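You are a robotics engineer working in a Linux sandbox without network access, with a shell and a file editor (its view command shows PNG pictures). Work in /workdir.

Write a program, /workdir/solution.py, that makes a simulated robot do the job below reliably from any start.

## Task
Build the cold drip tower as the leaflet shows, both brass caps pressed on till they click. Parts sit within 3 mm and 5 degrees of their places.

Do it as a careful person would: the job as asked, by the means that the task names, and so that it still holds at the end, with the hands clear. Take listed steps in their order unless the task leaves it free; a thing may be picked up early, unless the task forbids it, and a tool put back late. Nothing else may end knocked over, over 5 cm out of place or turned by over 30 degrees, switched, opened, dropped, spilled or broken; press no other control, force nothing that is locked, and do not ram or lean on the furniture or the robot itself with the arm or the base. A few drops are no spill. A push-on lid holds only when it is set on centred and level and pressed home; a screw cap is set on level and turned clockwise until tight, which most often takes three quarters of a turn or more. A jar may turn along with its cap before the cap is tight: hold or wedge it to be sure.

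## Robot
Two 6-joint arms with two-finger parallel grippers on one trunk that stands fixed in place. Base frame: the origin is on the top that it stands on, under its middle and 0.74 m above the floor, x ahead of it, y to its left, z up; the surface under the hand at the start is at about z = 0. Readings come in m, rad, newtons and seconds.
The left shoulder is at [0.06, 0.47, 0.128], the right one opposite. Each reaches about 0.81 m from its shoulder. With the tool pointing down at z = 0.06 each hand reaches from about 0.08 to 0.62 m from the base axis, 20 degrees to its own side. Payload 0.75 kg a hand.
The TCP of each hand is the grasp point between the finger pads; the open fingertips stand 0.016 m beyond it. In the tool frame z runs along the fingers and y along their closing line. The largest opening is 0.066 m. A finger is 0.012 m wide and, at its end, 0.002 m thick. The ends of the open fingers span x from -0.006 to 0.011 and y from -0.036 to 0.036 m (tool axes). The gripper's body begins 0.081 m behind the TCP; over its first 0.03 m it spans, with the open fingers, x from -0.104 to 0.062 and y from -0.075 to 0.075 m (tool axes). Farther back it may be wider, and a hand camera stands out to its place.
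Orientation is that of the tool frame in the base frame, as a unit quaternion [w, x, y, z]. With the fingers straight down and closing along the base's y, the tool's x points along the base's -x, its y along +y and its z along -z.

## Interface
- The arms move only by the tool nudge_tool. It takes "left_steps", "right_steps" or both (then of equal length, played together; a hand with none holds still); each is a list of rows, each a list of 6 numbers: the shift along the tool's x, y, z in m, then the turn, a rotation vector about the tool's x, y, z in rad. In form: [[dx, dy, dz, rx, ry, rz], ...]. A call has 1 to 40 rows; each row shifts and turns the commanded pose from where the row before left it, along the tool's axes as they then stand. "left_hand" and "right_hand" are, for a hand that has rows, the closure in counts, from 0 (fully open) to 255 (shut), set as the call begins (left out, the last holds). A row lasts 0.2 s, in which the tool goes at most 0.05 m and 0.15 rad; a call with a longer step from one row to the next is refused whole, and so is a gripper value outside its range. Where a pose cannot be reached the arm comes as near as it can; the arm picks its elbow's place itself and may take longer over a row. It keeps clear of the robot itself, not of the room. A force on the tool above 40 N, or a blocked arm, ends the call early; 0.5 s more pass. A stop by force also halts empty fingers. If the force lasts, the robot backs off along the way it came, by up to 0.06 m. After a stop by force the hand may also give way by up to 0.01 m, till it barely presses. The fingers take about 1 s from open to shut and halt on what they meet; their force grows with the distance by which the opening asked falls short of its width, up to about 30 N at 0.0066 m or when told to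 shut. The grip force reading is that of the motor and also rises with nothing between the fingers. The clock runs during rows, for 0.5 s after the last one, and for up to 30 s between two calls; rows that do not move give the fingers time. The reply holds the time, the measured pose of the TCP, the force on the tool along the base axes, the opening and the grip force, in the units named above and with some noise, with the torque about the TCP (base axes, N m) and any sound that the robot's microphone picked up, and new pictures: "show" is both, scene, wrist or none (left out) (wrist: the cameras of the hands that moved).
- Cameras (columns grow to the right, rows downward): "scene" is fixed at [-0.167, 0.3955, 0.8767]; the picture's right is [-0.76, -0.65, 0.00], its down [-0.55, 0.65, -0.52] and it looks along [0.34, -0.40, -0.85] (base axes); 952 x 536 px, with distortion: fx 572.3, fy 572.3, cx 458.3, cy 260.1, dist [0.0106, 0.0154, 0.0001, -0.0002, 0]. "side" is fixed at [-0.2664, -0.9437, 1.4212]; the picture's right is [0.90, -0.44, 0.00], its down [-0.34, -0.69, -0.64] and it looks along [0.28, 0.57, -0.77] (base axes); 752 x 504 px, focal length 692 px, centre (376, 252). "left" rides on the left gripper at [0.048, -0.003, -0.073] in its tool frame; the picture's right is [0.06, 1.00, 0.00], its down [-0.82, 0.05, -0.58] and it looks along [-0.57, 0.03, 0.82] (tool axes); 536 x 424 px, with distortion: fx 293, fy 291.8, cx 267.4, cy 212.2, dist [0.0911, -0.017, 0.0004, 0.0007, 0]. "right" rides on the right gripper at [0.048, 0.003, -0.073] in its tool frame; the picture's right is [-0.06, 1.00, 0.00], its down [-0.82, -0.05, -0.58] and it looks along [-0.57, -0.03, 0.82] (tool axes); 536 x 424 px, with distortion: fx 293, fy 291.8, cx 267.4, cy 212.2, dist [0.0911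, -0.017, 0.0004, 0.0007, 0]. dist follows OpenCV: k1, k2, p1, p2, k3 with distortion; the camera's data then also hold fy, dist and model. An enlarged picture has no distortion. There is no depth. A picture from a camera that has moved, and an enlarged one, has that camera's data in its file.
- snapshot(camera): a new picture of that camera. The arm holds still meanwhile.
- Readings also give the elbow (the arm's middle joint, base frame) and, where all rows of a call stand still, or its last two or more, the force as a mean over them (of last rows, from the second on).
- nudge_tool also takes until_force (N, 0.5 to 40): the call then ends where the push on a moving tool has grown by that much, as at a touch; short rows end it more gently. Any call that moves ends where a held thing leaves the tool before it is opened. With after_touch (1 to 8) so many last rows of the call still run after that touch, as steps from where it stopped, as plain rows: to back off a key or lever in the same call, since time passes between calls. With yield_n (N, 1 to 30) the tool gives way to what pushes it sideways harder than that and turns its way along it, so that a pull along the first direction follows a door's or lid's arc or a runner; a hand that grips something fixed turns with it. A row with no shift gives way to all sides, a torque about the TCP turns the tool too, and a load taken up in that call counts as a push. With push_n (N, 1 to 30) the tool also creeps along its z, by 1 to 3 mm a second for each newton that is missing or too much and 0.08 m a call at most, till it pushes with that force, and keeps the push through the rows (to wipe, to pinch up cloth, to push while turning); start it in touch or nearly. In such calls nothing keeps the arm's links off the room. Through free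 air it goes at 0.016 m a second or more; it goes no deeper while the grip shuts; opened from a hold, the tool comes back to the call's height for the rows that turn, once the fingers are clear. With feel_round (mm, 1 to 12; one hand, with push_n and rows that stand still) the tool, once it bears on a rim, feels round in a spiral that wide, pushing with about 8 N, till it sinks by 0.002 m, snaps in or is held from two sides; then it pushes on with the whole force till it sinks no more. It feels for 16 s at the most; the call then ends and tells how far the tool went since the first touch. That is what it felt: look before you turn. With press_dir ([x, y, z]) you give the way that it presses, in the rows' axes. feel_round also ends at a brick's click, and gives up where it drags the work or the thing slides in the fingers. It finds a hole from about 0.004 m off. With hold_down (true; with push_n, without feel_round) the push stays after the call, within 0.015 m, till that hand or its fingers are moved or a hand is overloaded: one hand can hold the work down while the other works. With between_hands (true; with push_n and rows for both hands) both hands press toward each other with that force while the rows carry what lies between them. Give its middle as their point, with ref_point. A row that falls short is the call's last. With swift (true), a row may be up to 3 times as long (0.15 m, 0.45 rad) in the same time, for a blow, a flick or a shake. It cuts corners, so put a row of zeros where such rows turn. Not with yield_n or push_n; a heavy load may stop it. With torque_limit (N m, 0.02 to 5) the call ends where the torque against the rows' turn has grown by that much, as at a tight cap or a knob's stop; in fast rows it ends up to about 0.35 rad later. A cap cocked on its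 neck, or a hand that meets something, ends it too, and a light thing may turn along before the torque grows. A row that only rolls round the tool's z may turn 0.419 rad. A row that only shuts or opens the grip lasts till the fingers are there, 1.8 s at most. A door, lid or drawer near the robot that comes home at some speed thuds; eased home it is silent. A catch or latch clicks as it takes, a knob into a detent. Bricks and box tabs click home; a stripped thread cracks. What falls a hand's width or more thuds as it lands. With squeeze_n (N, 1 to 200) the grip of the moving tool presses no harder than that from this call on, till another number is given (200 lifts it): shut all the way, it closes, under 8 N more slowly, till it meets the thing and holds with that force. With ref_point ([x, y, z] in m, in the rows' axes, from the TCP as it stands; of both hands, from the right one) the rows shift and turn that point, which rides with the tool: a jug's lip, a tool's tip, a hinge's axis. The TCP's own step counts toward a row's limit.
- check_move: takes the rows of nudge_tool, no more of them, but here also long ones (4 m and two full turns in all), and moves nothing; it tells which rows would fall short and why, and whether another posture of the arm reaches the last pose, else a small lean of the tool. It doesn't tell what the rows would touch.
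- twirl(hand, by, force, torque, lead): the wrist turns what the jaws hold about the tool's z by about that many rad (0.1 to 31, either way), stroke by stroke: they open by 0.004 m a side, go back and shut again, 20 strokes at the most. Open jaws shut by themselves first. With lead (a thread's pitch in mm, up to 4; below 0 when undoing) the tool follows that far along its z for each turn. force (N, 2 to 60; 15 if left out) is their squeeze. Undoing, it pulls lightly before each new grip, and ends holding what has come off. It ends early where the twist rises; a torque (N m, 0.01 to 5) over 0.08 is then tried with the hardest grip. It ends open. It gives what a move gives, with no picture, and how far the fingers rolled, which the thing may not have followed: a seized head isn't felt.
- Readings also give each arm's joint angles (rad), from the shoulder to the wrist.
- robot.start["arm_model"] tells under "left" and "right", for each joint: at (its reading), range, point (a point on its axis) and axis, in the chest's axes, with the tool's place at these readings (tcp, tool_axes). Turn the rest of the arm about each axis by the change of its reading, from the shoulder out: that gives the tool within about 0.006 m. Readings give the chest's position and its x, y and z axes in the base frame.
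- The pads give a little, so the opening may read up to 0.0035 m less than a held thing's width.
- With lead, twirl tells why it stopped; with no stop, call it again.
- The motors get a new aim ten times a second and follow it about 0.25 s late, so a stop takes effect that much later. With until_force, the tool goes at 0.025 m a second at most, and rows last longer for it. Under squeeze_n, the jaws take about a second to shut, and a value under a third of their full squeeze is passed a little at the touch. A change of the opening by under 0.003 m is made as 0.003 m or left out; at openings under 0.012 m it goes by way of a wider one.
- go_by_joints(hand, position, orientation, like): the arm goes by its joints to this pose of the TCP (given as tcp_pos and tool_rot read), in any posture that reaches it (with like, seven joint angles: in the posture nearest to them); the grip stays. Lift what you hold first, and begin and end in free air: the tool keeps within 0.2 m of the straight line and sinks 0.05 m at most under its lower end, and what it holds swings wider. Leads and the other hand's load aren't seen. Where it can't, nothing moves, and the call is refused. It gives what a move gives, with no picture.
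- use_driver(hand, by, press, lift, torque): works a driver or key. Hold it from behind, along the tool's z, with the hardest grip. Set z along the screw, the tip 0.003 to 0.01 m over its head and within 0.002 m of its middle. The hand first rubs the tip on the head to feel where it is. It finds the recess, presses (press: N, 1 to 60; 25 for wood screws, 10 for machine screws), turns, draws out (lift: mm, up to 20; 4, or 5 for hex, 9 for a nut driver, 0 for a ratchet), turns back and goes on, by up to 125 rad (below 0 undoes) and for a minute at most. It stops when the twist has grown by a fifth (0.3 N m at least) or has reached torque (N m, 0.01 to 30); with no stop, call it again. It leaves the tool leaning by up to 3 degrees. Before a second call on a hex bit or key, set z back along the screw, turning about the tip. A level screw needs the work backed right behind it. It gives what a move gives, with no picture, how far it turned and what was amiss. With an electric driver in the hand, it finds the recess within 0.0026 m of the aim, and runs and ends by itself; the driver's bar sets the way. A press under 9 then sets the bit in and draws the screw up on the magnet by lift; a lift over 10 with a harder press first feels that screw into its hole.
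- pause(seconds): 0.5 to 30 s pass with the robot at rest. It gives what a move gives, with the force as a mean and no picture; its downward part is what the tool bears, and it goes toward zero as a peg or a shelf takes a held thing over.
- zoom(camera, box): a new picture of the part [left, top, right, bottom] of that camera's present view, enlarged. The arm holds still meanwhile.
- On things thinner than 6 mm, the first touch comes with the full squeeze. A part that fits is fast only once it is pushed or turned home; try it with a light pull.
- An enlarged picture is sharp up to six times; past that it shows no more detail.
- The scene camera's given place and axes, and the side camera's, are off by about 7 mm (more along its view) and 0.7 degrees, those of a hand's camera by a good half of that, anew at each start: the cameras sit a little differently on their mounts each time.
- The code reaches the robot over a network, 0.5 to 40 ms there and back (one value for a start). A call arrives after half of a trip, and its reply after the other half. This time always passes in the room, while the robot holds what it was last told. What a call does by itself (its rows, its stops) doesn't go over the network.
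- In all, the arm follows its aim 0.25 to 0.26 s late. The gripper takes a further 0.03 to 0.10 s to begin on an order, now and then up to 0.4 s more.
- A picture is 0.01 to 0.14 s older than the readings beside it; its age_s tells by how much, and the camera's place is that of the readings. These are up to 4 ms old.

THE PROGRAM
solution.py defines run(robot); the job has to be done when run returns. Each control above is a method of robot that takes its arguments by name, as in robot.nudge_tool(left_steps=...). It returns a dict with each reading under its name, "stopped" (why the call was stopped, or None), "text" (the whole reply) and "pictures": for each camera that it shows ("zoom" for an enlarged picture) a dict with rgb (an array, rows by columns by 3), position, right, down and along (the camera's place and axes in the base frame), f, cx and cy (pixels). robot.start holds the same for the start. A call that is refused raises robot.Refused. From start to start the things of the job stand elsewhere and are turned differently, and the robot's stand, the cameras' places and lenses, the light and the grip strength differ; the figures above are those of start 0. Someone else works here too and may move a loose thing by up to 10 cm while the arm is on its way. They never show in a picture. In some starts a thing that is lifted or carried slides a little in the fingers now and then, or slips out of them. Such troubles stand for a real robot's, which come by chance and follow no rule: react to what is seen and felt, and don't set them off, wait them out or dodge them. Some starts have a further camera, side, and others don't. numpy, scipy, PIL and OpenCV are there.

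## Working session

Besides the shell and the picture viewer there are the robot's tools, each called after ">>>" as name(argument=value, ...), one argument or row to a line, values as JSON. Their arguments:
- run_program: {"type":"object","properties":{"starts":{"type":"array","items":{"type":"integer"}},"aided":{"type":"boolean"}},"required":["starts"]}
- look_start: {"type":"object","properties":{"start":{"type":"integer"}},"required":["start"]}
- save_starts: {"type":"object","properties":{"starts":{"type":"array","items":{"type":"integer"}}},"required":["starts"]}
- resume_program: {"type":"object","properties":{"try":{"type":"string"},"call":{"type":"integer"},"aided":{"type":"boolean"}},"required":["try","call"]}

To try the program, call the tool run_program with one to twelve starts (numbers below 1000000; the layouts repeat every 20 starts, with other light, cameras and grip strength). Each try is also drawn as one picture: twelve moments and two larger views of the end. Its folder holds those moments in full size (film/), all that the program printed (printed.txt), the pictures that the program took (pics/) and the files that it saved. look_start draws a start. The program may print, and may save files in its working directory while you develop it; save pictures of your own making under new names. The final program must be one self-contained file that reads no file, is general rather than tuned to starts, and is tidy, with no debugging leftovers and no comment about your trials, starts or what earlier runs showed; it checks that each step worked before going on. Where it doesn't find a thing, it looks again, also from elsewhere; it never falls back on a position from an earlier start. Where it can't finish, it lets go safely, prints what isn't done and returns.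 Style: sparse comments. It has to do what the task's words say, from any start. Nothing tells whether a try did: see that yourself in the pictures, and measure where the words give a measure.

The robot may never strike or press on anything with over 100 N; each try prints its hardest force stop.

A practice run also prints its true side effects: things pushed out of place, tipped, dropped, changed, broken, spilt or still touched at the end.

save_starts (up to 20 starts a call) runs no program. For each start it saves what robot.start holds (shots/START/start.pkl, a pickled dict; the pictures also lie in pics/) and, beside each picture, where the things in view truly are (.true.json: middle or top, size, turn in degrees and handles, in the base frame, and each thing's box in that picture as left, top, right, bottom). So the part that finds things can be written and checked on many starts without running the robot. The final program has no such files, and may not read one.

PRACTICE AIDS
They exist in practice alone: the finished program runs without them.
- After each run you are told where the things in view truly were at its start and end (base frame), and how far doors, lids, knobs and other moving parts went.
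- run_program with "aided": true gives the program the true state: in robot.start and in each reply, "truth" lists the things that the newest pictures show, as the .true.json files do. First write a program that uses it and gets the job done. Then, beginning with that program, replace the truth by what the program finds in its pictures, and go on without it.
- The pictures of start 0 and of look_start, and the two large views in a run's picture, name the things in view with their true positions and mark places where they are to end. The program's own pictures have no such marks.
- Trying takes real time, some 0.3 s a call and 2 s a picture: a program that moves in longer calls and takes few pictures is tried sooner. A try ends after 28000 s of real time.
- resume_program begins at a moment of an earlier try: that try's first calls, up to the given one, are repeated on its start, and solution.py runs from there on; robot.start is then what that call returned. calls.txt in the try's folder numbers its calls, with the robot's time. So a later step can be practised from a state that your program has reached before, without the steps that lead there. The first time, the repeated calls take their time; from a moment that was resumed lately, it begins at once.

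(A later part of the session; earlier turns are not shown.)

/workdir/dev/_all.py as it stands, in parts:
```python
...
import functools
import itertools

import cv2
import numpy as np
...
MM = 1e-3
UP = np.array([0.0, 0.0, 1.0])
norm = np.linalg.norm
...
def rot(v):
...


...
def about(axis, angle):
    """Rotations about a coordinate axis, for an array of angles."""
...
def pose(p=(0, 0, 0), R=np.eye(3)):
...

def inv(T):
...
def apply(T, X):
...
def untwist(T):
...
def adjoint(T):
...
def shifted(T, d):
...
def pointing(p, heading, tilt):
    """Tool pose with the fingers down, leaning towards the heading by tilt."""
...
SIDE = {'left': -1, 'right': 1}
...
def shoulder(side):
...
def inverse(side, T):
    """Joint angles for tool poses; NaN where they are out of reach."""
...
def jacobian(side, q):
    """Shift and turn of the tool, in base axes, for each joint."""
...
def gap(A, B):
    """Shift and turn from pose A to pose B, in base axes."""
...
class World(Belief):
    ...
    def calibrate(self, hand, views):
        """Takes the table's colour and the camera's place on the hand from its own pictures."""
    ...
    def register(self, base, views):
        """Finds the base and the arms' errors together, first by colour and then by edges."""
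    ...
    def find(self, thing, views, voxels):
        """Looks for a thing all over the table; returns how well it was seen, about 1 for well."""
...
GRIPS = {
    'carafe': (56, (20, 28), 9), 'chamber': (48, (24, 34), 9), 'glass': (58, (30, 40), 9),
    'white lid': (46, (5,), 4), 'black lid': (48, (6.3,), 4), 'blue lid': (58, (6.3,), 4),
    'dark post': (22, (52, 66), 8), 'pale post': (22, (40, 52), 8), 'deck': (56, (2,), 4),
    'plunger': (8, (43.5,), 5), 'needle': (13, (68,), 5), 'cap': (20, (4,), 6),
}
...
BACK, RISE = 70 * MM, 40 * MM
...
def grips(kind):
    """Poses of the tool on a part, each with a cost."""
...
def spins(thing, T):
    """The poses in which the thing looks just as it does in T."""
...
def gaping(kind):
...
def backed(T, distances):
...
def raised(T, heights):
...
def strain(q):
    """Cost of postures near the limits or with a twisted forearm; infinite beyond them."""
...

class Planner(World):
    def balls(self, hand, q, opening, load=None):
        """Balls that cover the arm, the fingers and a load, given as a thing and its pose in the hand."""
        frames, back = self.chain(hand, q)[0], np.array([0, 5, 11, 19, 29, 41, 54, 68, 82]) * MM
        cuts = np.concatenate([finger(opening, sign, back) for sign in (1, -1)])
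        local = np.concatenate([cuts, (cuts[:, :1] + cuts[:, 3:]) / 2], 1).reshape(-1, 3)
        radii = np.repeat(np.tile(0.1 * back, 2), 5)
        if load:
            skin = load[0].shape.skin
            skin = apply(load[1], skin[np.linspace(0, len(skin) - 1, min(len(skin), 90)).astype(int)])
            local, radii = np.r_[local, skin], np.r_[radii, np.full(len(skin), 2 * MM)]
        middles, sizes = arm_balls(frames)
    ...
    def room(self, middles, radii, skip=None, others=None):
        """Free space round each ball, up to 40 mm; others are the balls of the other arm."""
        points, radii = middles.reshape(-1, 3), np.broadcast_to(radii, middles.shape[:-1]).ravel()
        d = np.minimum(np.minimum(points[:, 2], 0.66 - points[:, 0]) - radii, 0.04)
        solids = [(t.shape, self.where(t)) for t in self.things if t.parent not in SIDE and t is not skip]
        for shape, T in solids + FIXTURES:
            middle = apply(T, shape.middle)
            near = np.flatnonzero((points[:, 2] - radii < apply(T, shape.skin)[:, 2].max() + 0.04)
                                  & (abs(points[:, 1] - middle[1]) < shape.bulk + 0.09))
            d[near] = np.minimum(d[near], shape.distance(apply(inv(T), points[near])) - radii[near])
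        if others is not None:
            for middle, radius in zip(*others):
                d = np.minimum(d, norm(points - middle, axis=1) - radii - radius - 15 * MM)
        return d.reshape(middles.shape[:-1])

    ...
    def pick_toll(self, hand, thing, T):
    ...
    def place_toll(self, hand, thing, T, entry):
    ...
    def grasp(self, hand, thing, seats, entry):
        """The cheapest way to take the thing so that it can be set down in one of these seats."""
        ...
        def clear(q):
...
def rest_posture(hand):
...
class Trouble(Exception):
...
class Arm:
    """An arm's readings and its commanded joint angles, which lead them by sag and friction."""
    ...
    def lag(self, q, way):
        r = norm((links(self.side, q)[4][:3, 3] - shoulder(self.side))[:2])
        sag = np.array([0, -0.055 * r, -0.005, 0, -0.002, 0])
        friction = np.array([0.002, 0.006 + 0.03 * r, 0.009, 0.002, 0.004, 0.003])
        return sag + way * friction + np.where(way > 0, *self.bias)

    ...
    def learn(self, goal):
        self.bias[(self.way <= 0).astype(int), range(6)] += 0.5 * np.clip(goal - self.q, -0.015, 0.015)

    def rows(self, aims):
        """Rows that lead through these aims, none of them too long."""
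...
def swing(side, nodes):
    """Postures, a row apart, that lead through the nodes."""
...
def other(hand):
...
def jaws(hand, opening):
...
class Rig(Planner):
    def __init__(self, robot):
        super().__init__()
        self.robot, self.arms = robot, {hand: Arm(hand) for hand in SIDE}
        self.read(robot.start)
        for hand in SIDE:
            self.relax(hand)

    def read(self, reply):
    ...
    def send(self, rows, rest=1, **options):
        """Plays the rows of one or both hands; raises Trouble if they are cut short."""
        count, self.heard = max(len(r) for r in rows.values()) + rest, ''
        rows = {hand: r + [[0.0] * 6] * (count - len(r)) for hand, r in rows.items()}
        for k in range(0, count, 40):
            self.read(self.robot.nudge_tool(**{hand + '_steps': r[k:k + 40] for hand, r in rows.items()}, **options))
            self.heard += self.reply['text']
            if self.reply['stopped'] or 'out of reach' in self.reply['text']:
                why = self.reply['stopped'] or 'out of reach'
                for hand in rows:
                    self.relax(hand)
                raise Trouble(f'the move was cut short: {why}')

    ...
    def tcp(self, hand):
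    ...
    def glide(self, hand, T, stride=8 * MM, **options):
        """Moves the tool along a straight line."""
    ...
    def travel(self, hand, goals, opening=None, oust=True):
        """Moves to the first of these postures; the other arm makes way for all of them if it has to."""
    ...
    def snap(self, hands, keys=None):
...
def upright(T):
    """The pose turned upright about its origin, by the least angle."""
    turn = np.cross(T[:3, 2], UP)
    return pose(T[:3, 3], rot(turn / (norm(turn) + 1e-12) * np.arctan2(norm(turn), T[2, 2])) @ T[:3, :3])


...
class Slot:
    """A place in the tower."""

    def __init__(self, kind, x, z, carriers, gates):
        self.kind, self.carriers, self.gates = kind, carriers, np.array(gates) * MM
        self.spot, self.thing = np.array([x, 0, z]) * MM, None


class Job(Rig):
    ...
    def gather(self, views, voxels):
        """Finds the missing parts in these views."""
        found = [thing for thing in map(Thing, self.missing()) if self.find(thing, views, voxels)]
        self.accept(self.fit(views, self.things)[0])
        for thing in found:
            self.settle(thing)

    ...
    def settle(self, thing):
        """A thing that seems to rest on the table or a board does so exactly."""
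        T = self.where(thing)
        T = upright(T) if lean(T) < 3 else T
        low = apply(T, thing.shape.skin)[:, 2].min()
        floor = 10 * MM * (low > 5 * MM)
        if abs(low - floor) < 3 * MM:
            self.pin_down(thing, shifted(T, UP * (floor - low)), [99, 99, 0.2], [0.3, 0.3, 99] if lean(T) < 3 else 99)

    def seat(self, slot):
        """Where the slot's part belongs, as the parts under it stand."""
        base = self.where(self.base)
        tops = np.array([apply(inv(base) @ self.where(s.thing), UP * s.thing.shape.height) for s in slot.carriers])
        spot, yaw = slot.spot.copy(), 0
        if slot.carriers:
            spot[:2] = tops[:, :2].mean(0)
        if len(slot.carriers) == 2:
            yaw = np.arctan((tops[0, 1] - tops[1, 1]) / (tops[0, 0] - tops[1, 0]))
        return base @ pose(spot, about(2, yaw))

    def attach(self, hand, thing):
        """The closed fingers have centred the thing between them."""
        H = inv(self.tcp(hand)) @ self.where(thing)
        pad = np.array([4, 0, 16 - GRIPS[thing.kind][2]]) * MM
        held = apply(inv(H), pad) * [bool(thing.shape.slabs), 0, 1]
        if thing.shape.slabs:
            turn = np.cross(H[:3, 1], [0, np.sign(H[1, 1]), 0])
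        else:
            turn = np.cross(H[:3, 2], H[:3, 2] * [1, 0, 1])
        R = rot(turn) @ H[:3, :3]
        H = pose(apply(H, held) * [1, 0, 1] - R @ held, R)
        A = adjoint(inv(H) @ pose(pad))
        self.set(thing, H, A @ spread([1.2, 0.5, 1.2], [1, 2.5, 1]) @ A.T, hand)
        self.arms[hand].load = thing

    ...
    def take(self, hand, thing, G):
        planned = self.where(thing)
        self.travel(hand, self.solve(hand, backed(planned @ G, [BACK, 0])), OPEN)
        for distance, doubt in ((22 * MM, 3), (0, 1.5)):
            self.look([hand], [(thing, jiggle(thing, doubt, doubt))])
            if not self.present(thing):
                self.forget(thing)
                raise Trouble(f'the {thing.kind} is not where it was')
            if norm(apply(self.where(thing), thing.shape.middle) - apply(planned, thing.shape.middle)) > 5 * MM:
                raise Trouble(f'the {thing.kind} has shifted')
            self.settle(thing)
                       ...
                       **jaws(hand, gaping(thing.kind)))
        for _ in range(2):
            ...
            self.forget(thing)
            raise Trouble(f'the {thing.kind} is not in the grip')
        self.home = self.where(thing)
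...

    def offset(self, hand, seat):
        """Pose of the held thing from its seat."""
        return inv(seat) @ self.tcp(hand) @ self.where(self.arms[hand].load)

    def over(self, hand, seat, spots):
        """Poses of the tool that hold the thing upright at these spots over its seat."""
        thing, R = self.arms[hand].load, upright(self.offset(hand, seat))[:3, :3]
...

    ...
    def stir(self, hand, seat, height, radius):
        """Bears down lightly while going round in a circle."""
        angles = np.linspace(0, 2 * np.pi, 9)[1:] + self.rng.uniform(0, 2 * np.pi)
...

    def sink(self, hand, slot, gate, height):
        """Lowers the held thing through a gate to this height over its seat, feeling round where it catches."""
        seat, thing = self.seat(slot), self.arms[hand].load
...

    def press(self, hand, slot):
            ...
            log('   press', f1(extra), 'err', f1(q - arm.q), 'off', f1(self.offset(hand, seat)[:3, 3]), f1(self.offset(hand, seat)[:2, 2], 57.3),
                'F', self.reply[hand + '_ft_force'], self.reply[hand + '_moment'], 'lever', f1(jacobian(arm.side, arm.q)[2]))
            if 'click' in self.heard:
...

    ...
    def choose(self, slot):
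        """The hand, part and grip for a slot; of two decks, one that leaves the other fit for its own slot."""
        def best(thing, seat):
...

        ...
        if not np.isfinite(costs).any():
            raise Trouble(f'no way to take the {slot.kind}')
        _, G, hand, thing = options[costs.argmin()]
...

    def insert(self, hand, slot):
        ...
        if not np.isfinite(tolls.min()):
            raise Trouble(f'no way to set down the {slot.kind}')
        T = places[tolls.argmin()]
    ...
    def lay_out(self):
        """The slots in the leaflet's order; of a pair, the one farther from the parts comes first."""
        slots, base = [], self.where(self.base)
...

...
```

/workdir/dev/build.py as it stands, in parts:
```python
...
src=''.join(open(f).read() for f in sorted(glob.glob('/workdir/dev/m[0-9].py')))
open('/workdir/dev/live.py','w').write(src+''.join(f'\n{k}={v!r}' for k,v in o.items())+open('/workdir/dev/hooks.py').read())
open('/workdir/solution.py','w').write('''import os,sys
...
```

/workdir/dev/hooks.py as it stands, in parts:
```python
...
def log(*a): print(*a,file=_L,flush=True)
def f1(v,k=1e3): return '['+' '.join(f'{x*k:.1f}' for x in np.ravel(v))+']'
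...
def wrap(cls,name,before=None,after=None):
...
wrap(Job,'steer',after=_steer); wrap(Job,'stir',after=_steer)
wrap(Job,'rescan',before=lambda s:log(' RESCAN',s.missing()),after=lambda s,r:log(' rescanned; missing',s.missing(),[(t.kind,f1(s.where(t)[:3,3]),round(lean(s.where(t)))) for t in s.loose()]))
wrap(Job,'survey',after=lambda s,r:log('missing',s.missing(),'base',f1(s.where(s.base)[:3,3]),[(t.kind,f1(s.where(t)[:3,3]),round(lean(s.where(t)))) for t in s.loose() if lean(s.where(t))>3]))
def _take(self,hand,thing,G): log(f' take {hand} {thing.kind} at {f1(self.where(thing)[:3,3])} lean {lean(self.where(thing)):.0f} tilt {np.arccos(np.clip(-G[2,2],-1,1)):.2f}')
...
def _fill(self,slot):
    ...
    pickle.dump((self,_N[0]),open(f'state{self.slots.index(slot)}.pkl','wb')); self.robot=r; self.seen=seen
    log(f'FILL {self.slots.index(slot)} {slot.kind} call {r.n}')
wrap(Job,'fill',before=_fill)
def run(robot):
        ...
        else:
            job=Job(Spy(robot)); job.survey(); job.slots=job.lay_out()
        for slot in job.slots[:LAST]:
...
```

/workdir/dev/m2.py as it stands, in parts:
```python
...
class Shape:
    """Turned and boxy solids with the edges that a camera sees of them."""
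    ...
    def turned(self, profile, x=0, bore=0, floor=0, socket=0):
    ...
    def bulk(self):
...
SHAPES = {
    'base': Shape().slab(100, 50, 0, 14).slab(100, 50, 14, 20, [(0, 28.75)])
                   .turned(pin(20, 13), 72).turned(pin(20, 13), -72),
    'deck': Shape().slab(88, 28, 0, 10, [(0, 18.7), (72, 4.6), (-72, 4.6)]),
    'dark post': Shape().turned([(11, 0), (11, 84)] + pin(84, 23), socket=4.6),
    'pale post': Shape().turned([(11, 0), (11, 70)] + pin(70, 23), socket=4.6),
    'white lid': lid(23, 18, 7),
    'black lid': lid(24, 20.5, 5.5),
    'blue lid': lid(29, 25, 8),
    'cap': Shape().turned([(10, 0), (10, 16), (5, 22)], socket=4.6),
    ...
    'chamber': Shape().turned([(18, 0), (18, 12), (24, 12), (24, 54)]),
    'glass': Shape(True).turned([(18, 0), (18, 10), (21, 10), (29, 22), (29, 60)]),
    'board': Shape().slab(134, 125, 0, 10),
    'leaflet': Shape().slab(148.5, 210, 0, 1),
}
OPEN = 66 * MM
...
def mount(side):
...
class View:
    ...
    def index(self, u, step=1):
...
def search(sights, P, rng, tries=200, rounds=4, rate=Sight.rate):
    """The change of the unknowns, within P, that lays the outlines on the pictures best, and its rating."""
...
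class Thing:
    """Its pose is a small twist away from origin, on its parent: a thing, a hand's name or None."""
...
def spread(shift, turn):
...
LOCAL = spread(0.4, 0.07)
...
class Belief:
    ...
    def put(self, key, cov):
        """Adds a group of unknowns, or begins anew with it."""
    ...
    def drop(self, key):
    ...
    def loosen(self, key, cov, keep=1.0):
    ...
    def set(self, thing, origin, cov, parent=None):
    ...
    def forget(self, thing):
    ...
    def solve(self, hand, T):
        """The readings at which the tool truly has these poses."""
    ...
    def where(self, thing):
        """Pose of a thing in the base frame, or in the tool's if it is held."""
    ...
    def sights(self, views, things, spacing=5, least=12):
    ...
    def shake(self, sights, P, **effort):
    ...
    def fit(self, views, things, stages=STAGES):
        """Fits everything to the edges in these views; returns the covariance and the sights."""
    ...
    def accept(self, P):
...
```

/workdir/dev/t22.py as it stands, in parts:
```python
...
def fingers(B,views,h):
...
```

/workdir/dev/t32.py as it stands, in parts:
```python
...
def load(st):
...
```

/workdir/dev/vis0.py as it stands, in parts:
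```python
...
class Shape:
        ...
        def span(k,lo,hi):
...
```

View /workdir/v/a.png

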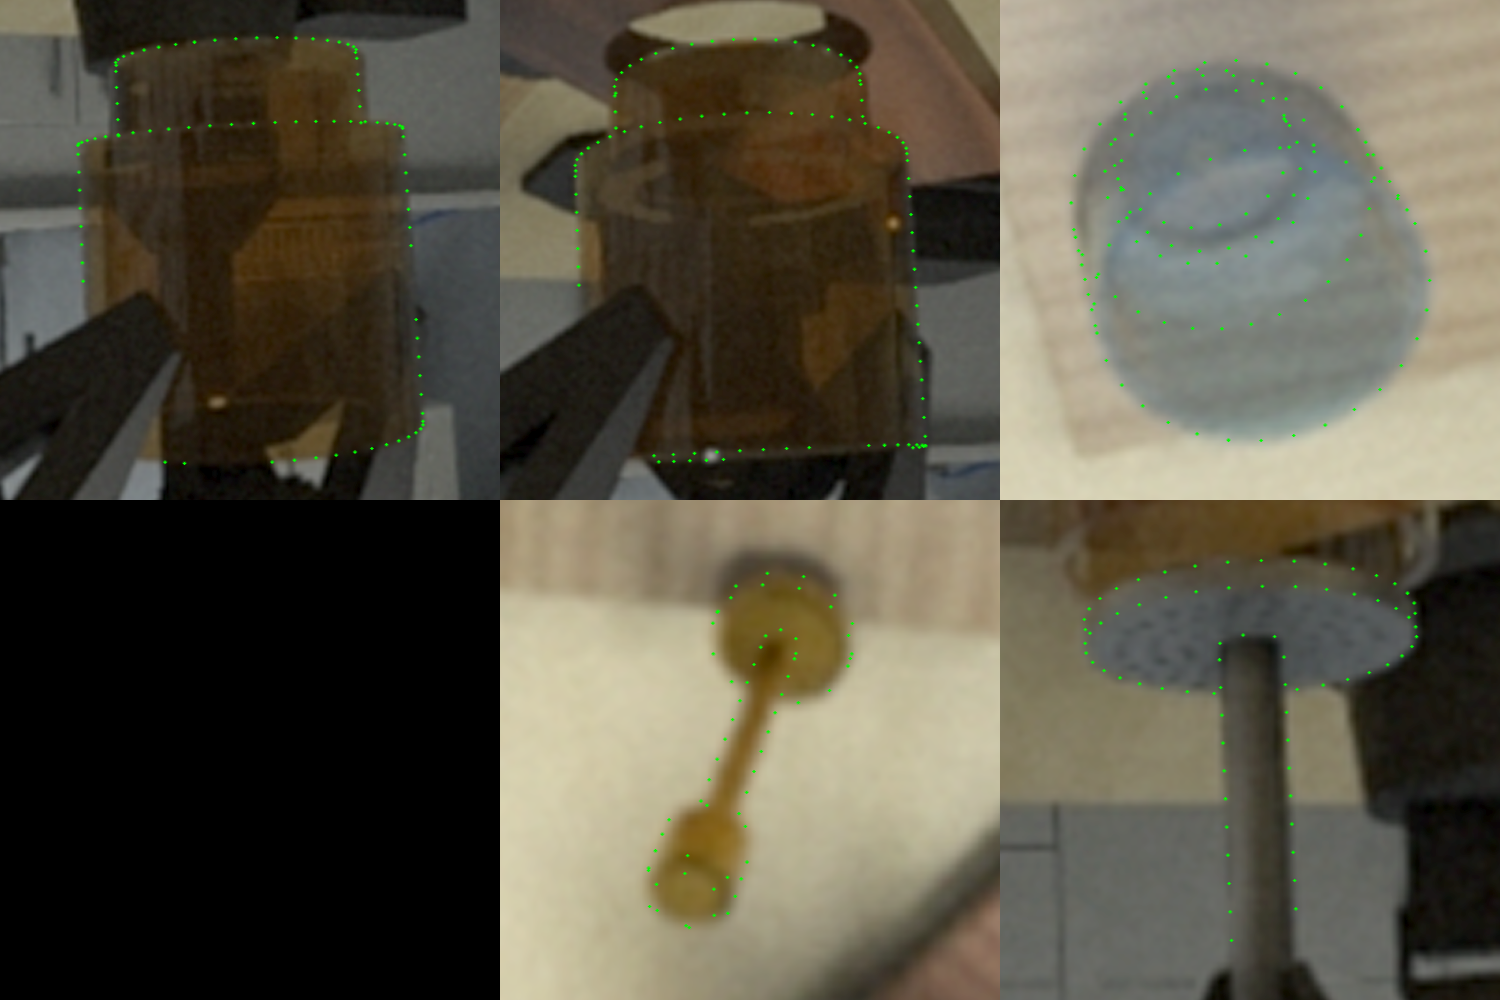

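```bash
cd /workdir/dev; python3 - <<'E'
s=open('m2.py').read()
s=s.replace("[(18, 0), (18, 10), (21, 10), (29, 22), (29, 60)]","[(18, 0), (18, 12), (21, 12), (29, 22), (29, 60)]")
s=s.replace("""    'leaflet':""","""    'ring': Shape().turned([(12, 0), (12, 10)]),
    'leaflet':""")
open('m2.py','w').write(s)

s=open('m4.py').read()
s=s.replace("""class Planner(World):
""","""class Planner(World):
    floor = 0

""")
s=s.replace("np.minimum(points[:, 2], 0.66 - points[:, 0])","np.minimum(points[:, 2] - self.floor, 0.66 - points[:, 0])")
open('m4.py','w').write(s)

s=open('m5.py').read()
s=s.replace("return sag + way * friction + np.where(way > 0, *self.bias)","return sag + way * friction + (1 + way) / 2 * self.bias[0] + (1 - way) / 2 * self.bias[1]")
s=s.replace("self.bias[(self.way <= 0).astype(int), range(6)] += 0.5 * np.clip(goal - self.q, -0.015, 0.015)","self.bias += np.array([self.way >= 0, self.way <= 0]) * 0.5 * np.clip(goal - self.q, -0.015, 0.015)")
s=s.replace("count, self.heard = max(len(r) for r in rows.values()) + rest, ''","count = max(len(r) for r in rows.values()) + rest")
s=s.replace("self.heard += self.reply['text']","self.clicked |= re.search('heard:.*(snap|click)', self.reply['text']) is not None")
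s=s.replace("self.robot, self.arms = robot, {hand: Arm(hand) for hand in SIDE}","self.robot, self.arms, self.clicked = robot, {hand: Arm(hand) for hand in SIDE}, False")
open('m5.py','w').write(s)
s=open('m1.py').read()
s=s.replace("import itertools\n","import itertools\nimport re\n")
open('m1.py','w').write(s)
E
cat > m6.py <<'E'


# Keeping track of the parts

PARTS = ['deck', 'deck', 'blue lid', 'white lid', 'black lid', 'dark post', 'dark post', 'glass', 'chamber',
         'plunger', 'needle', 'pale post', 'pale post', 'cap', 'cap', 'carafe']
# Place, heading and tilt of the left tool; the right one mirrors them
SURVEY = [(0.37, 0.13, 0.27, 1.5, -0.2), (0.2, 0.4, 0.2, -0.2, -0.1), (0.17, 0.31, 0.25, -1.3, -0.1),
          (0.26, 0.17, 0.22, -1.4, -0.1), (0.26, 0.16, 0.2, -1.1, 0.4), (0.39, 0.19, 0.26, -1.8, -0.1),
          (0.41, 0.15, 0.25, -2.9, -0.2), (0.3, 0.32, 0.22, -1.9, 0.4), (0.33, 0.3, 0.26, -1.7, -0.1),
          (0.38, 0.47, 0.27, -1.9, -0.1), (0.36, 0.49, 0.21, -1.6, 0.0)]


def survey_posture(hand, x, y, z, heading, tilt):
    side = SIDE[hand]
    return inverse(side, pointing([x, -side * y - 0.02 * (side > 0), z], -side * heading, tilt))


def upright(T):
    """The pose turned upright about its origin, by the least angle."""
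    turn = np.cross(T[:3, 2], UP)
    return pose(T[:3, 3], rot(turn / (norm(turn) + 1e-12) * np.arctan2(norm(turn), T[2, 2])) @ T[:3, :3])


def lean(T):
    return np.degrees(np.arccos(np.clip(T[2, 2], -1, 1)))


def jiggle(thing, shift, turn):
    return spread(shift, [turn, turn, turn * bool(thing.shape.slabs)])


class Scout(Rig):
    def survey(self, lower):
        """Calibrates the arms and finds the things; tells whether the base and the boards were seen."""
        World.__init__(self)
        views = []
        for k, station in enumerate(np.subtract(SURVEY, [0, 0, lower, 0, 0])):
            self.follow({h: swing(arm.side, [arm.q, survey_posture(h, *station)]) for h, arm in self.arms.items()})
            for hand in SIDE:
                self.put((hand, k), LOCAL)
            views += self.snap(SIDE, {hand: (hand, k) for hand in SIDE})
        for hand in SIDE:
            self.calibrate(hand, [view for view in views if view.hand == hand])
        self.base, boards = Thing('base'), [Thing('board'), Thing('board')]
        if not self.register(self.base, views):
            return False
        voxels = self.voxels(views)
        for board in boards:
            if not self.find(board, views, voxels):
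                return False
            T = upright(self.where(board))
            self.set(board, shifted(T, -UP * T[2, 3]), spread([3, 3, 0], [0, 0, 1]))
        right, left = sorted((self.where(board)[:3, 3] for board in boards), key=lambda p: p[1])
        leaflet = Thing('leaflet')
        self.set(leaflet, pose((left + right) / 2 + [0.232, 0.005, 0.133], about(1, -np.pi / 3)),
                 spread([8, 10, 8], [0.5, 2, 0.5]))
        self.shake(self.sights(views, [leaflet]), self.P, tries=400)
        self.set(Thing('ring'), pose(right + [0.029, 0.04, 0.01]), spread([3, 3, 0], 0))
        self.accept(self.fit(views, self.things)[0])
        self.gather(views, voxels)
        for key in itertools.product(SIDE, range(len(SURVEY))):
            self.drop(key)
        return True

    def missing(self):
        kinds = list(PARTS)
        for thing in self.things:
            if thing.kind in kinds:
                kinds.remove(thing.kind)
        return kinds

    def loose(self, kinds=GRIPS):
        return [thing for thing in self.things if thing.parent is None and thing.kind in kinds]

    def present(self, thing):
        support = self.support(thing)
        return support is None or support > (0.17 if thing.shape.clear else 0.3)

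    def gather(self, views, voxels):
        """Finds the missing parts in these views."""
        found = [thing for thing in map(Thing, self.missing()) if self.find(thing, views, voxels)]
        self.accept(self.fit(views, self.things)[0])
        for thing in found:
            self.settle(thing)

    def rescan(self, first):
        """Looks over the table from new places, keeping high, and finds anew what is not where it was."""
        views, self.floor = [], 0.125
        try:
            for hand in (first, other(first)):
                for station in SURVEY:
                    varied = station + self.rng.normal(0, [0.015, 0.015, 0, 0.1, 0.05], (12, 5))
                    varied[:, 2] += np.linspace(0, 0.12, 12)
                    q = np.array([survey_posture(hand, *row) for row in varied])
                    q = q[np.isfinite(strain(q))]
                    for goal in q[self.room(*self.balls(hand, q, OPEN)).min(-1) > 25 * MM][:1]:
                        self.travel(hand, goal, OPEN)
                        views += self.look([hand])
                self.seen = self.fit(views, self.things)[1]
                if not self.present(self.base):
                    self.relocate(views)
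                for thing in self.loose():
                    if not self.present(thing):
                        self.forget(thing)
                self.gather(views, self.voxels(views))
                if not self.missing():
                    break
        finally:
            self.floor = 0

    def relocate(self, views):
        before = self.where(self.base)
        T = self.where(self.base) if self.register(self.base, views) else before
        self.set(self.base, max(spins(self.base, T), key=lambda S: S[:3, 0] @ before[:3, 0]), spread([2, 2, 0], [0, 0, 1]))

    def pin_down(self, thing, T, shift, turn):
        """Takes it as measured that the thing has this pose on its parent; the spreads are in the parent's axes."""
        i, A = self.span[thing], adjoint(pose(R=T[:3, :3].T))
        gain = self.P[:, i] @ np.linalg.inv(self.P[np.ix_(i, i)] + A @ spread(shift, turn) @ A.T)
        self.x = self.x + gain @ (untwist(inv(thing.origin) @ T) - self.x[i])
        self.accept(self.P - gain @ self.P[i])

    def settle(self, thing):
        """A thing that seems to rest on the table or a board does so exactly."""
        T = self.where(thing)
        T = upright(T) if lean(T) < 3 else T
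        low = apply(T, thing.shape.skin)[:, 2].min()
        floor = 10 * MM * (low > 5 * MM)
        if abs(low - floor) < 3 * MM:
            self.pin_down(thing, shifted(T, UP * (floor - low)), [99, 99, 0.2], [0.3, 0.3, 99] if lean(T) < 3 else 99)
E
cat > m7.py <<'E'


# Handling a part

STIFFNESS = np.array([200, 200, 350, 60, 130, 60])


class Hands(Scout):
    def holds(self, hand, thing):
        return -5 * MM < self.arms[hand].opening - GRIPS[thing.kind][0] * MM < 2.5 * MM

    def attach(self, hand, thing):
        """The closed fingers have centred the thing between them."""
        H = inv(self.tcp(hand)) @ self.where(thing)
        pad = np.array([4, 0, 16 - GRIPS[thing.kind][2]]) * MM
        held = apply(inv(H), pad) * [bool(thing.shape.slabs), 0, 1]
        if thing.shape.slabs:
            turn = np.cross(H[:3, 1], [0, np.sign(H[1, 1]), 0])
        else:
            turn = np.cross(H[:3, 2], H[:3, 2] * [1, 0, 1])
        R = rot(turn) @ H[:3, :3]
        H = pose(apply(H, held) * [1, 0, 1] - R @ held, R)
        A = adjoint(inv(H) @ pose(pad))
        self.set(thing, H, A @ spread([1.2, 0.5, 1.2], [1, 2.5, 1]) @ A.T, hand)
        self.arms[hand].load = thing

    def watch(self, hand, hands=SIDE):
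        """Looks, and allows for the held thing having slid between the fingers."""
        thing = self.arms[hand].load
        A = adjoint(inv(self.where(thing)) @ pose([0.004, 0, 0.01]))
        self.look(hands, [(thing, A @ spread([3, 0.5, 3], [1.5, 8, 1.5]) @ A.T)])

    def take(self, hand, thing, G):
        planned = self.where(thing)
        self.travel(hand, self.solve(hand, backed(planned @ G, [BACK, 0])), OPEN)
        for distance, doubt in ((22 * MM, 3), (0, 1.5)):
            self.look([hand], [(thing, jiggle(thing, doubt, doubt))])
            if not self.present(thing):
                self.forget(thing)
                raise Trouble(f'the {thing.kind} is not where it was')
            if norm(apply(self.where(thing), thing.shape.middle) - apply(planned, thing.shape.middle)) > 6 * MM:
                raise Trouble(f'the {thing.kind} has shifted')
            self.settle(thing)
            self.glide(hand, backed(self.where(thing) @ G, [distance])[0], 8 * MM if distance else 5 * MM,
                       **jaws(hand, gaping(thing.kind)))
        for _ in range(2):
            if norm(gap(self.tcp(hand), self.where(thing) @ G)[:3]) > 1.2 * MM:
                self.glide(hand, self.where(thing) @ G)
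        self.grip(hand, 0)
        if not self.holds(hand, thing):
            self.forget(thing)
            raise Trouble(f'the {thing.kind} is not in the grip')
        self.home = planned
        self.attach(hand, thing)
        self.glide(hand, shifted(self.tcp(hand), UP * RISE))

    def offset(self, hand, seat):
        """Pose of the held thing from its seat."""
        return inv(seat) @ self.tcp(hand) @ self.where(self.arms[hand].load)

    def over(self, hand, seat, spots):
        """Poses of the tool that hold the thing upright at these spots over its seat."""
        thing, R = self.arms[hand].load, upright(self.offset(hand, seat))[:3, :3]
        if thing.shape.slabs:
            R = about(2, np.pi * (R[0, 0] < 0))
        return seat @ pose(spots, R) @ inv(self.where(thing))

    def steer(self, hand, seat, height, **options):
        self.glide(hand, self.over(hand, seat, UP * height), 5 * MM, **options)
        return self.offset(hand, seat)[2, 3]

    def stir(self, hand, seat, height, radius):
        """Bears down lightly while going round in a circle."""
        angles = np.linspace(0, 2 * np.pi, 9)[1:] + self.rng.uniform(0, 2 * np.pi)
        spots = np.r_[np.c_[radius * np.cos(angles), radius * np.sin(angles), np.full(8, height)], [UP * height]]
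        self.follow({hand: self.solve(hand, self.over(hand, seat, spots))}, learn=False)
        return self.offset(hand, seat)[2, 3]

    def sink(self, hand, seat, gate, height):
        """Lowers the held thing through a gate to this height over its seat, feeling round where it catches."""
        now, tries = self.offset(hand, seat)[2, 3], 0
        while now > height + 1.2 * MM and tries < 7:
            if tries == 3:
                self.watch(hand)
                now = self.offset(hand, seat)[2, 3]
            before, stride = now, 6 * MM if now > gate - 3 * MM else 10 * MM
            if tries:
                now = self.stir(hand, seat, max(now - 3.5 * MM, height - 2 * MM), (0.4 + 0.4 * tries) * MM)
            else:
                now = self.steer(hand, seat, max(now - stride, height - 1.5 * MM), learn=False)
            tries = 0 if now < before - 1.5 * MM else tries + 1
        return now < height + 3.5 * MM

    def press(self, hand, seat):
        """Pushes the held cap down from the shoulder till it clicks, with each joint braced for its share."""
        arm = self.arms[hand]
        q, levers, height = arm.q, -jacobian(arm.side, arm.q)[2], self.offset(hand, seat)[2, 3]
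        way = np.eye(6)[1]
        for force in (6, 11, 16, 21, 26, 31):
            if not self.clicked:
                self.send({hand: arm.rows([q + arm.lag(q, way) + way * height / levers[1] + force * levers / STIFFNESS])})
                log('   press', force, 'err', f1(q - arm.q), 'off', f1(self.offset(hand, seat)[:3, 3]), f1(self.offset(hand, seat)[:2, 2], 57.3),
                    'F', self.reply[hand + '_ft_force'], 'lever', f1(levers))
        arm.way = np.zeros(6)
        self.send({hand: arm.rows(np.linspace(arm.aim, arm.q + arm.lag(arm.q, arm.way), 4)[1:])})

    def release(self, hand, parent=None):
        arm, thing = self.arms[hand], self.arms[hand].load
        T = self.tcp(hand) @ self.where(thing)
        self.grip(hand, min(GRIPS[thing.kind][0] * MM + 12 * MM, OPEN))
        arm.load = None
        self.set(thing, inv(self.where(parent)) @ T if parent else T, jiggle(thing, 1.5, 2), parent)

    def put_back(self, hand):
        """Sets the held thing down where it was taken."""
        thing = self.arms[hand].load
        self.watch(hand, [hand])
        T = self.home @ inv(self.where(thing))
        self.travel(hand, self.solve(hand, raised(T, [RISE, 0])))
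        self.glide(hand, shifted(T, UP * 8 * MM))
        self.glide(hand, shifted(T, -UP * MM), 3 * MM, learn=False)
        self.release(hand)

    def rise(self, hand, height):
        """Goes straight up, or as nearly so as the arm can."""
        T, side = self.tcp(hand), SIDE[hand]
        inward = (shoulder(side) - T[:3, 3]) * [1, 1, 0]
        for share, drift in itertools.product((1, 0.5), (0, 0.5, 1.5)):
            goal = shifted(T, share * height * (UP + drift * inward))
            if np.isfinite(strain(self.solve(hand, goal))):
                return self.glide(hand, goal)


# The job

# Kind, distance from the middle, height of the seat, what centres it, and the heights over the seat at which it enters
STEPS = [
    ('carafe', 0, 14, 'base', [6]),
    ('white lid', 0, 68, 'carafe', [6]),
    ('dark post', 72, 20, 'base', [13]),
    ('deck', 0, 104, 'dark post', [23]),
    ('chamber', 0, 102, 'deck', [12]),
    ('plunger', 0, 118, 'chamber', [38]),
    ('black lid', 0, 150, 'chamber', [22, 6]),
    ('pale post', 72, 114, 'dark post', [13]),
    ('deck', 0, 184, 'pale post', [23]),
    ('cap', 72, 194, 'pale post', [13]),
    ('glass', 0, 182, 'deck', [12]),
    ('needle', 0, 190, 'glass', [52, 8]),
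    ('blue lid', 0, 236, 'glass', [36, 6]),
]


class Slot:
    """A place in the tower."""

    def __init__(self, kind, x, z, carriers, gates):
        self.kind, self.carriers, self.gates = kind, carriers, np.array(gates) * MM
        self.spot, self.thing = np.array([x, 0, z]) * MM, None


class Job(Hands):
    def lay_out(self):
        """The slots in the leaflet's order; of a pair, the one farther from the parts comes first."""
        slots, base = [], self.where(self.base)
        for kind, x, z, carrier, gates in STEPS:
            near = shoulder(-np.sign(sum(self.where(t)[1, 3] for t in self.things if t.kind == kind)))
            far = 1 if base[:3, 0] @ (base[:3, 3] - near) > 0 else -1
            for side in (far, -far)[:1 + bool(x)]:
                under = [s for s in slots if s.kind == carrier and s.spot[0] * side * x >= 0]
                slots.append(Slot(kind, side * x, z, under[-1 - (kind == 'deck'):], gates))
        return slots

    def seat(self, slot):
        """Where the slot's part belongs, as the parts under it stand."""
        base = self.where(self.base)
        tops = np.array([apply(inv(base) @ self.where(s.thing), UP * s.thing.shape.height) for s in slot.carriers])
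        spot, yaw = slot.spot.copy(), 0
        if slot.carriers:
            spot[:2] = tops[:, :2].mean(0)
        if len(slot.carriers) == 2:
            yaw = np.arctan((tops[0, 1] - tops[1, 1]) / (tops[0, 0] - tops[1, 0]))
        return base @ pose(spot, about(2, yaw))

    def choose(self, slot):
        """The hand, part and grip for a slot; of two decks, one that leaves the other fit for its own slot."""
        def best(thing, seat):
            return min(((*self.grasp(hand, thing, [seat], slot.gates[0]), hand, thing) for hand in SIDE), key=lambda o: o[0])

        options = [best(thing, self.seat(slot)) for thing in self.loose([slot.kind])]
        costs = np.array([option[0] for option in options])
        if slot.kind == 'deck' and len(options) == 2:
            upper = shifted(self.seat(slot), UP * 80 * MM)
            costs += [min(best(option[3], upper)[0], 20) for option in options[::-1]]
        if not np.isfinite(costs).any():
            raise Trouble(f'no way to take the {slot.kind}')
        _, G, hand, thing = options[costs.argmin()]
        return hand, thing, G

    def carry(self, hand, slot):
        """Brings the held thing over its slot, and the other hand's camera beside it."""
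        thing, entry = self.arms[hand].load, slot.gates[0]
        places = spins(thing, self.seat(slot)) @ inv(self.where(thing))
        tolls = self.place_toll(hand, thing, places, entry)
        if not np.isfinite(tolls.min()):
            raise Trouble(f'no way to set down the {slot.kind}')
        T = places[tolls.argmin()]
        q = self.solve(hand, np.concatenate([raised(T, [entry + RISE, 0]), backed(T, [BACK])]))
        target = self.seat(slot)[:3, 3] + UP * slot.gates[-1]
        worker = self.bulk(hand, np.r_[q, [self.arms[hand].q]])
        post = self.lookout(other(hand), target, worker + ((T @ mount(SIDE[hand]))[:3, 3] - target,))
        self.travel(other(hand), rest_posture(other(hand)) if post is None else post, OPEN)
        self.travel(hand, q)
        self.watch(hand)

    def insert(self, hand, slot):
        entry, self.clicked = slot.gates[0], False
        for above in (14 * MM, 5 * MM):
            self.steer(hand, self.seat(slot), entry + above)
        for gate, height in zip(slot.gates, list(slot.gates[1:] + 5 * MM) + [3 * MM * (slot.kind == 'cap')]):
            self.watch(hand)
            if not self.sink(hand, self.seat(slot), gate, height):
                raise Trouble(f'the {slot.kind} does not go in')
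        if slot.kind == 'cap':
            self.press(hand, self.seat(slot))

    def inspect(self, slot, thing):
        """Takes the thing as built in if it is seen to sit in its seat."""
        for part in self.things:
            if part.parent is self.base:
                self.loosen(part, jiggle(part, [0.3, 0.3, 0.05], 0.1))
        self.look(SIDE, [(thing, jiggle(thing, 2, 3))])
        E = inv(self.seat(slot)) @ self.where(thing)
        log(' INSPECT', slot.kind, f1(E[:3, 3]), round(lean(E), 1), self.present(thing))
        if slot.kind in ('glass', 'needle', 'blue lid'):
            slot.thing = thing
            return
        if abs(E[2, 3]) > 2 * MM or norm(E[:2, 3]) > 4 * MM or lean(E) > 3.5 or (slot.kind == 'cap' and not self.clicked):
            self.set(thing, self.where(thing), jiggle(thing, 1, 1))
            raise Trouble(f'the {slot.kind} does not sit right')
        T = inv(self.where(self.base)) @ self.seat(slot) @ pose(R=upright(E)[:3, :3])
        self.pin_down(thing, T, [0.5, 0.5, 0.2], [0.15, 0.15, 99])
        slot.thing = thing

    def fill(self, slot):
        hand = 'left'
        for _ in range(6):
            try:
                if self.missing():
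                    self.rescan(hand)
                hand, thing, G = self.choose(slot)
                self.take(hand, thing, G)
                self.carry(hand, slot)
                self.insert(hand, slot)
                self.release(hand, self.base)
                self.glide(hand, backed(self.tcp(hand), [BACK])[0], 12 * MM)
                return self.inspect(slot, thing)
            except Trouble as trouble:
                print(f'{slot.kind}: {trouble}')
                log('  TROUBLE', trouble)
                self.recover(hand)
        raise Trouble('too many tries')

    def recover(self, hand):
        arm = self.arms[hand]
        if arm.load:
            self.grip(hand, 0)
            if self.holds(hand, arm.load):
                self.rise(hand, 70 * MM)
                self.put_back(hand)
            else:
                self.forget(arm.load)
                arm.load = None
        self.grip(hand, max(arm.opening, 30 * MM))
        self.rise(hand, max(0.15 - self.tcp(hand)[2, 3], 40 * MM))

    def build(self):
        if not any(self.survey(lower) for lower in (0, 0.02, 0.04)):
            raise Trouble('the base and the boards are not seen')
        self.slots = self.lay_out()
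        for slot in self.slots:
            self.fill(slot)


def run(robot):
    Job(robot).build()
E
python3 - <<'E'
s=open('hooks.py').read()
s=s.replace("wrap(Job,'rescan',before=lambda s:log(' RESCAN',s.missing()),after=lambda s,r:","wrap(Job,'rescan',before=lambda s,h:log(' RESCAN',s.missing()),after=lambda s,r,h:")
s=s.replace("wrap(Job,'survey',after=lambda s,r:","wrap(Job,'survey',after=lambda s,r,l:")
s=s.replace("job.survey();","assert job.survey(0);")
import re
s=re.sub(r"wrap\(Job,'inspect'.*\n","",s)
s=s.replace("log(f'FILL {self.slots.index(slot)} {slot.kind} call {r.n}')","log(f'FILL {self.slots.index(slot)} {slot.kind} call {r.n} cpu {time.process_time():.0f}')")
open('hooks.py','w').write(s)
E
cat > t44.py <<'E'
# offline planner test with a perfect fake robot
from lib import *
import _all
LOG=[]
_all.log=lambda *a:None; _all.f1=lambda *a:''; _all.print=lambda *a:LOG.append(' '.join(map(str,a)))
class Fake(Job):
    def __init__(s,B):
        s.__dict__.update(B.__dict__); s.arms={h:Arm(h) for h in SIDE}; s.base=s.things[0]; s.clicked=False; s.seen=[]; s.reply={'left_ft_force':0,'right_ft_force':0}; s.rows=0; s.worst=(1,'')
        for h,a in s.arms.items(): a.q=a.aim=survey_posture(h,*SURVEY[-1]); a.opening=OPEN
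        for t in s.things: t.shape=SHAPES[t.kind]
        for t in s.loose(): s.settle(t)
    def follow(s,paths,learn=True,**o):
        for h,p in paths.items():
            a=s.arms[h]; s.rows+=len(p)
            if h+'_hand' in o: a.opening=np.interp(o[h+'_hand'],[0,60,120,180,220,255],[66,50,35,19,10,0])*MM
            a.q=a.aim=p[-1]
    def grip(s,h,o): s.arms[h].opening=o
    def holds(s,h,t): s.arms[h].opening=GRIPS[t.kind][0]*MM; return True
    def look(s,*a): return []
    def press(s,h,seat): s.clicked=True; s.steer(h,seat,0)
    def take(s,h,t,G): LOG.append(f'{t.kind[:4]}{h[0].upper()}{np.arctan2(G[:3,2]@np.cross([0,0,1],G[:3,1])*-1,-G[2,2]):.1f}'); Job.take(s,h,t,G)
    def lookout(s,*a):
        r=Job.lookout(s,*a)
        if r is None: LOG.append('!obs')
        return r
if __name__=='__main__':
  for st in [int(x) for x in sys.argv[1:]]:
    J=Fake(pickle.load(open(f'/tmp/W{st}.pkl','rb'))); t0=time.time(); LOG.clear(); J.slots=J.lay_out()
    try:
        for slot in J.slots: J.fill(slot)
    except Trouble as e: LOG.append(f'FAILED {e}')
    out=[]
    for l in LOG:
        if len(l)>14 and l in out: continue
        out.append(l)
    print(st,' '.join(f'<{l}>' if len(l)>14 else l for l in out),J.rows,round(time.time()-t0),flush=True)
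E
(python3 t44.py 20 21 22 23 24 25 26 27 28 29 > /tmp/a.txt 2>&1 & python3 t44.py 30 31 32 33 34 35 36 37 38 39 > /tmp/b.txt 2>&1; wait); cat /tmp/a.txt /tmp/b.txt
```

```text
20 caraL0.5 whitL0.5 darkL0.2 darkL0.7 deckR0.3 chamL0.5 plunR0.7 !obs blacL0.5 paleR0.3 paleR0.5 <deck: no way to take the deck> <FAILED too many tries> 892 11
21 caraL0.3 whitL0.5 darkL0.5 darkL0.5 deckL0.5 chamL0.2 plunL0.5 blacL0.5 paleR0.5 paleR0.3 deckR0.2 capR0.5 <cap: no way to take the cap> <FAILED too many tries> 967 16
22 caraL0.3 whitR0.5 !obs darkL0.5 darkL0.5 deckL0.2 chamL0.9 plunL0.5 blacL0.5 paleR0.5 paleR0.3 deckR0.5 capR0.5 capL1.4 glasR0.3 needR0.5 blueR0.5 1356 17
23 caraL0.3 whitR0.5 darkL0.5 darkL0.3 deckR0.5 chamL0.9 plunL0.5 blacL0.5 paleR0.5 paleR0.3 deckL0.5 capL0.5 capR0.5 glasR0.5 needR0.7 blueR0.5 1374 17
24 caraL0.3 whitL0.5 darkL0.2 darkL0.2 deckR0.5 chamL0.9 plunL0.3 blacL0.2 paleR0.5 paleR0.3 deckL0.3 capL0.5 capR0.5 glasR0.5 needR0.7 blueR0.5 1326 15
25 caraL0.3 whitR0.5 darkL0.5 darkL0.3 deckR0.2 chamL0.9 plunL0.5 blacL0.5 paleR0.5 paleR0.3 deckL0.5 capL0.5 capR0.5 glasR0.5 needR0.5 blueR0.5 1384 14
26 caraL0.5 whitR0.5 !obs darkL0.5 darkL0.5 deckR-0.2 chamL0.5 plunR0.7 blacL0.5 paleR0.3 paleR0.3 <deck: no way to take the deck> <FAILED too many tries> 914 11
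27 caraL0.3 whitL0.3 darkL0.5 darkL0.2 deckR0.7 chamL0.3 plunL0.5 blacL0.5 paleR0.3 paleR0.3 deckL0.5 capL0.5 capR0.5 glasR0.5 needR0.5 blueR0.5 1227 15
28 caraL0.3 whitL0.3 darkL0.3 darkL0.3 deckR0.5 chamL0.9 plunL0.3 blacL0.5 paleR0.5 paleR0.3 deckL0.3 capL0.5 capR0.5 glasR0.5 needR0.7 blueR0.5 1279 17
29 caraL0.3 whitL0.3 darkL0.5 darkL0.3 deckL0.5 chamL0.9 plunL0.5 blacL0.5 paleR0.2 paleR0.3 deckR0.3 capR0.3 capL0.5 glasR0.5 needR0.5 blueR0.5 1327 18
30 caraL0.3 whitL0.5 darkL0.5 darkL0.3 deckR0.7 chamL0.3 plunL0.5 blacL0.5 paleR0.3 paleR0.3 deckL0.5 capL0.5 capR0.5 glasR0.5 needR0.5 blueR0.5 1258 20
31 caraL0.3 whitL0.5 darkL0.5 darkL0.3 deckL0.5 chamL0.3 plunL0.5 blacL0.5 paleR0.5 paleR0.2 deckR0.5 capR0.5 capL1.4 glasR0.5 needR0.5 blueR0.5 1207 17
32 caraL0.3 whitL0.3 darkL0.3 darkL0.3 deckR0.3 chamL0.9 plunL0.3 blacL0.5 paleR0.5 paleR0.3 deckL0.5 capR0.5 capL0.3 glasR1.0 needR0.7 blueR0.7 1391 17
33 caraL0.3 whitL0.3 darkL0.3 darkL0.5 deckR0.0 chamL0.3 plunL0.2 blacL0.5 paleR0.5 paleR0.5 deckL0.2 capR0.5 capL1.4 glasR0.5 needR0.7 blueR0.5 1399 16
34 caraL0.3 whitL0.5 darkL0.3 darkL0.3 deckL0.2 chamL0.9 plunL0.3 blacL0.5 paleR0.5 paleR0.3 deckR0.5 capL0.2 capR0.3 glasR0.5 needR0.5 blueR0.5 1289 13
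35 caraL0.5 whitL0.3 darkL0.5 darkL0.3 deckL0.5 chamL0.5 plunL0.5 blacL0.5 paleR0.3 paleR0.2 deckR0.5 capR0.5 capL0.5 glasR0.5 needR0.5 blueR0.5 1226 12
36 caraL0.5 whitR0.5 darkL0.5 darkL0.5 deckR0.3 chamL0.5 plunL0.5 blacL0.5 paleR0.3 paleR0.3 <deck: no way to take the deck> <FAILED too many tries> 853 9
37 caraL0.3 whitL0.3 darkL0.5 darkL0.3 deckR0.7 chamL0.2 plunL0.5 blacL0.5 paleR0.5 paleR0.3 deckL0.5 capL0.5 capR0.9 glasR0.5 needR0.7 blueR0.5 1310 14
38 caraL0.3 whitL0.3 darkL0.3 darkL0.3 deckL0.2 chamL0.3 plunL0.5 blacL0.5 paleR0.5 paleR0.3 deckR0.3 capL0.5 capR0.5 glasL1.0 needR0.7 blueR0.5 1268 17
39 caraL0.2 whitL0.2 darkL0.5 darkL0.3 deckL0.3 chamL0.3 plunL0.5 blacL0.5 paleR0.5 paleR0.3 deckR0.5 capR0.5 capL0.7 glasR0.5 needR0.7 blueR0.5 1277 19
```

```bash
cd /workdir/dev; cat > t45.py <<'E'
from t44 import *
for st in [int(x) for x in sys.argv[1:]]:
    J=Fake(pickle.load(open(f'/tmp/W{st}.pkl','rb'))); J.slots=J.lay_out(); Tb=J.where(J.base)
    print(st,'base',Tb[:3,3]*1e3,np.degrees(np.arctan2(Tb[1,0],Tb[0,0])).round())
    for k,slot in enumerate(J.slots[:11]):
        if slot.kind=='deck':
            G,c=grips('deck'); th=J.loose(['deck'])[0]
            for h in SIDE:
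                P=spins(th,J.seat(slot))[:,None]@G
                pl=J.place_toll(h,th,P,0.023).min(0); ik=strain(J.solve(h,P)).min(0); ik2=strain(J.solve(h,shifted(P,UP*0.033))).min(0); ik3=strain(J.solve(h,shifted(P,UP*0.063))).min(0)
                own=[t for t in J.loose(['deck']) if J.where(t)[1,3]*SIDE[h]<0]
                pk=J.pick_toll(h,own[0],spins(th,J.where(own[0]))[:,None]@G).min(0) if own else pl*0
                f=lambda a:''.join('#' if v else '.' for v in np.isfinite(a).reshape(len(TILTS),-1).any(1))
                print('  ',k,h,'ik',f(ik),'+33',f(ik2),'+63',f(ik3),'place',f(pl),'pick',f(pk),'both',f(pk+pl))
        J.fill(slot) if k<10 else None
E
python3 t45.py 20 26 36 22 33
```

```text
20 base [186.85 -64.19  -0.  ] -9.0
   4 left ik ...###...... +33 ...###...... +63 ............ place ............ pick ..########.. both ............
   4 right ik ############ +33 ###########. +63 ###########. place .########... pick ..######.... both ..######....
   10 left ik ............ +33 ............ +63 ............ place ............ pick ..########.. both ............
   10 right ik .#########.. +33 .########... +63 ..######.... place ...###...... pick ...###...... both ...###......
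26 base [ 251.82 -111.53   -0.  ] 11.0
   4 left ik ............ +33 ............ +63 ............ place ............ pick ..########.. both ............
   4 right ik ..######.... +33 ..#####..... +63 ..#####..... place ...###...... pick ..##.####... both ...#.#......
   10 left ik ............ +33 ............ +63 ............ place ............ pick ..########.. both ............
   10 right ik ..#####..... +33 ..#####..... +63 ..#####..... place ...###...... pick ...###...... both ...###......
36 base [307.58 -85.93   0.  ] -1.0
   4 left ik ..#...#..... +33 ............ +63 ............ place ............ pick ..########.. both ............
   4 right ik .########... +33 .########... +63 .########... place ..#####..... pick ..#######... both ..#####.....
   10 left ik ............ +33 ............ +63 ............ place ............ pick ..########.. both ............
   10 right ik .########... +33 .########... +63 .########... place ..#####..... pick ..#####..... both ..#####.....
22 base [232.38 -54.21   0.  ] -32.0
   4 left ik ...###...... +33 ...###...... +63 ...###...... place ...###...... pick ..########.. both ...###......
   4 right ik ############ +33 ############ +63 ############ place ############ pick ..##.####... both ..##.###....
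   10 left ik ...###...... +33 ...#.#...... +63 ............ place ............ pick ............ both ............
   10 right ik ############ +33 ############ +63 ############ place ###########. pick ..########.. both ..########..
33 base [257.94  32.69  -0.  ] -5.0
   4 left ik ..######.... +33 ..#####..... +63 ...####..... place ...###...... pick ..########.. both ...###......
   4 right ik ..#####..... +33 ...###...... +63 ...###...... place ...###...... pick ..########.. both ...###......
   10 left ik ...####..... +33 ...####..... +63 ...####..... place ...#.#...... pick ..########.. both ...#.#......
   10 right ik ...###...... +33 ............ +63 ............ place ............ pick ............ both ............/workdir/dev/t45.py:12: RuntimeWarning: invalid value encountered in multiply
  pk=J.pick_toll(h,own[0],spins(th,J.where(own[0]))[:,None]@G).min(0) if own else pl*0
```

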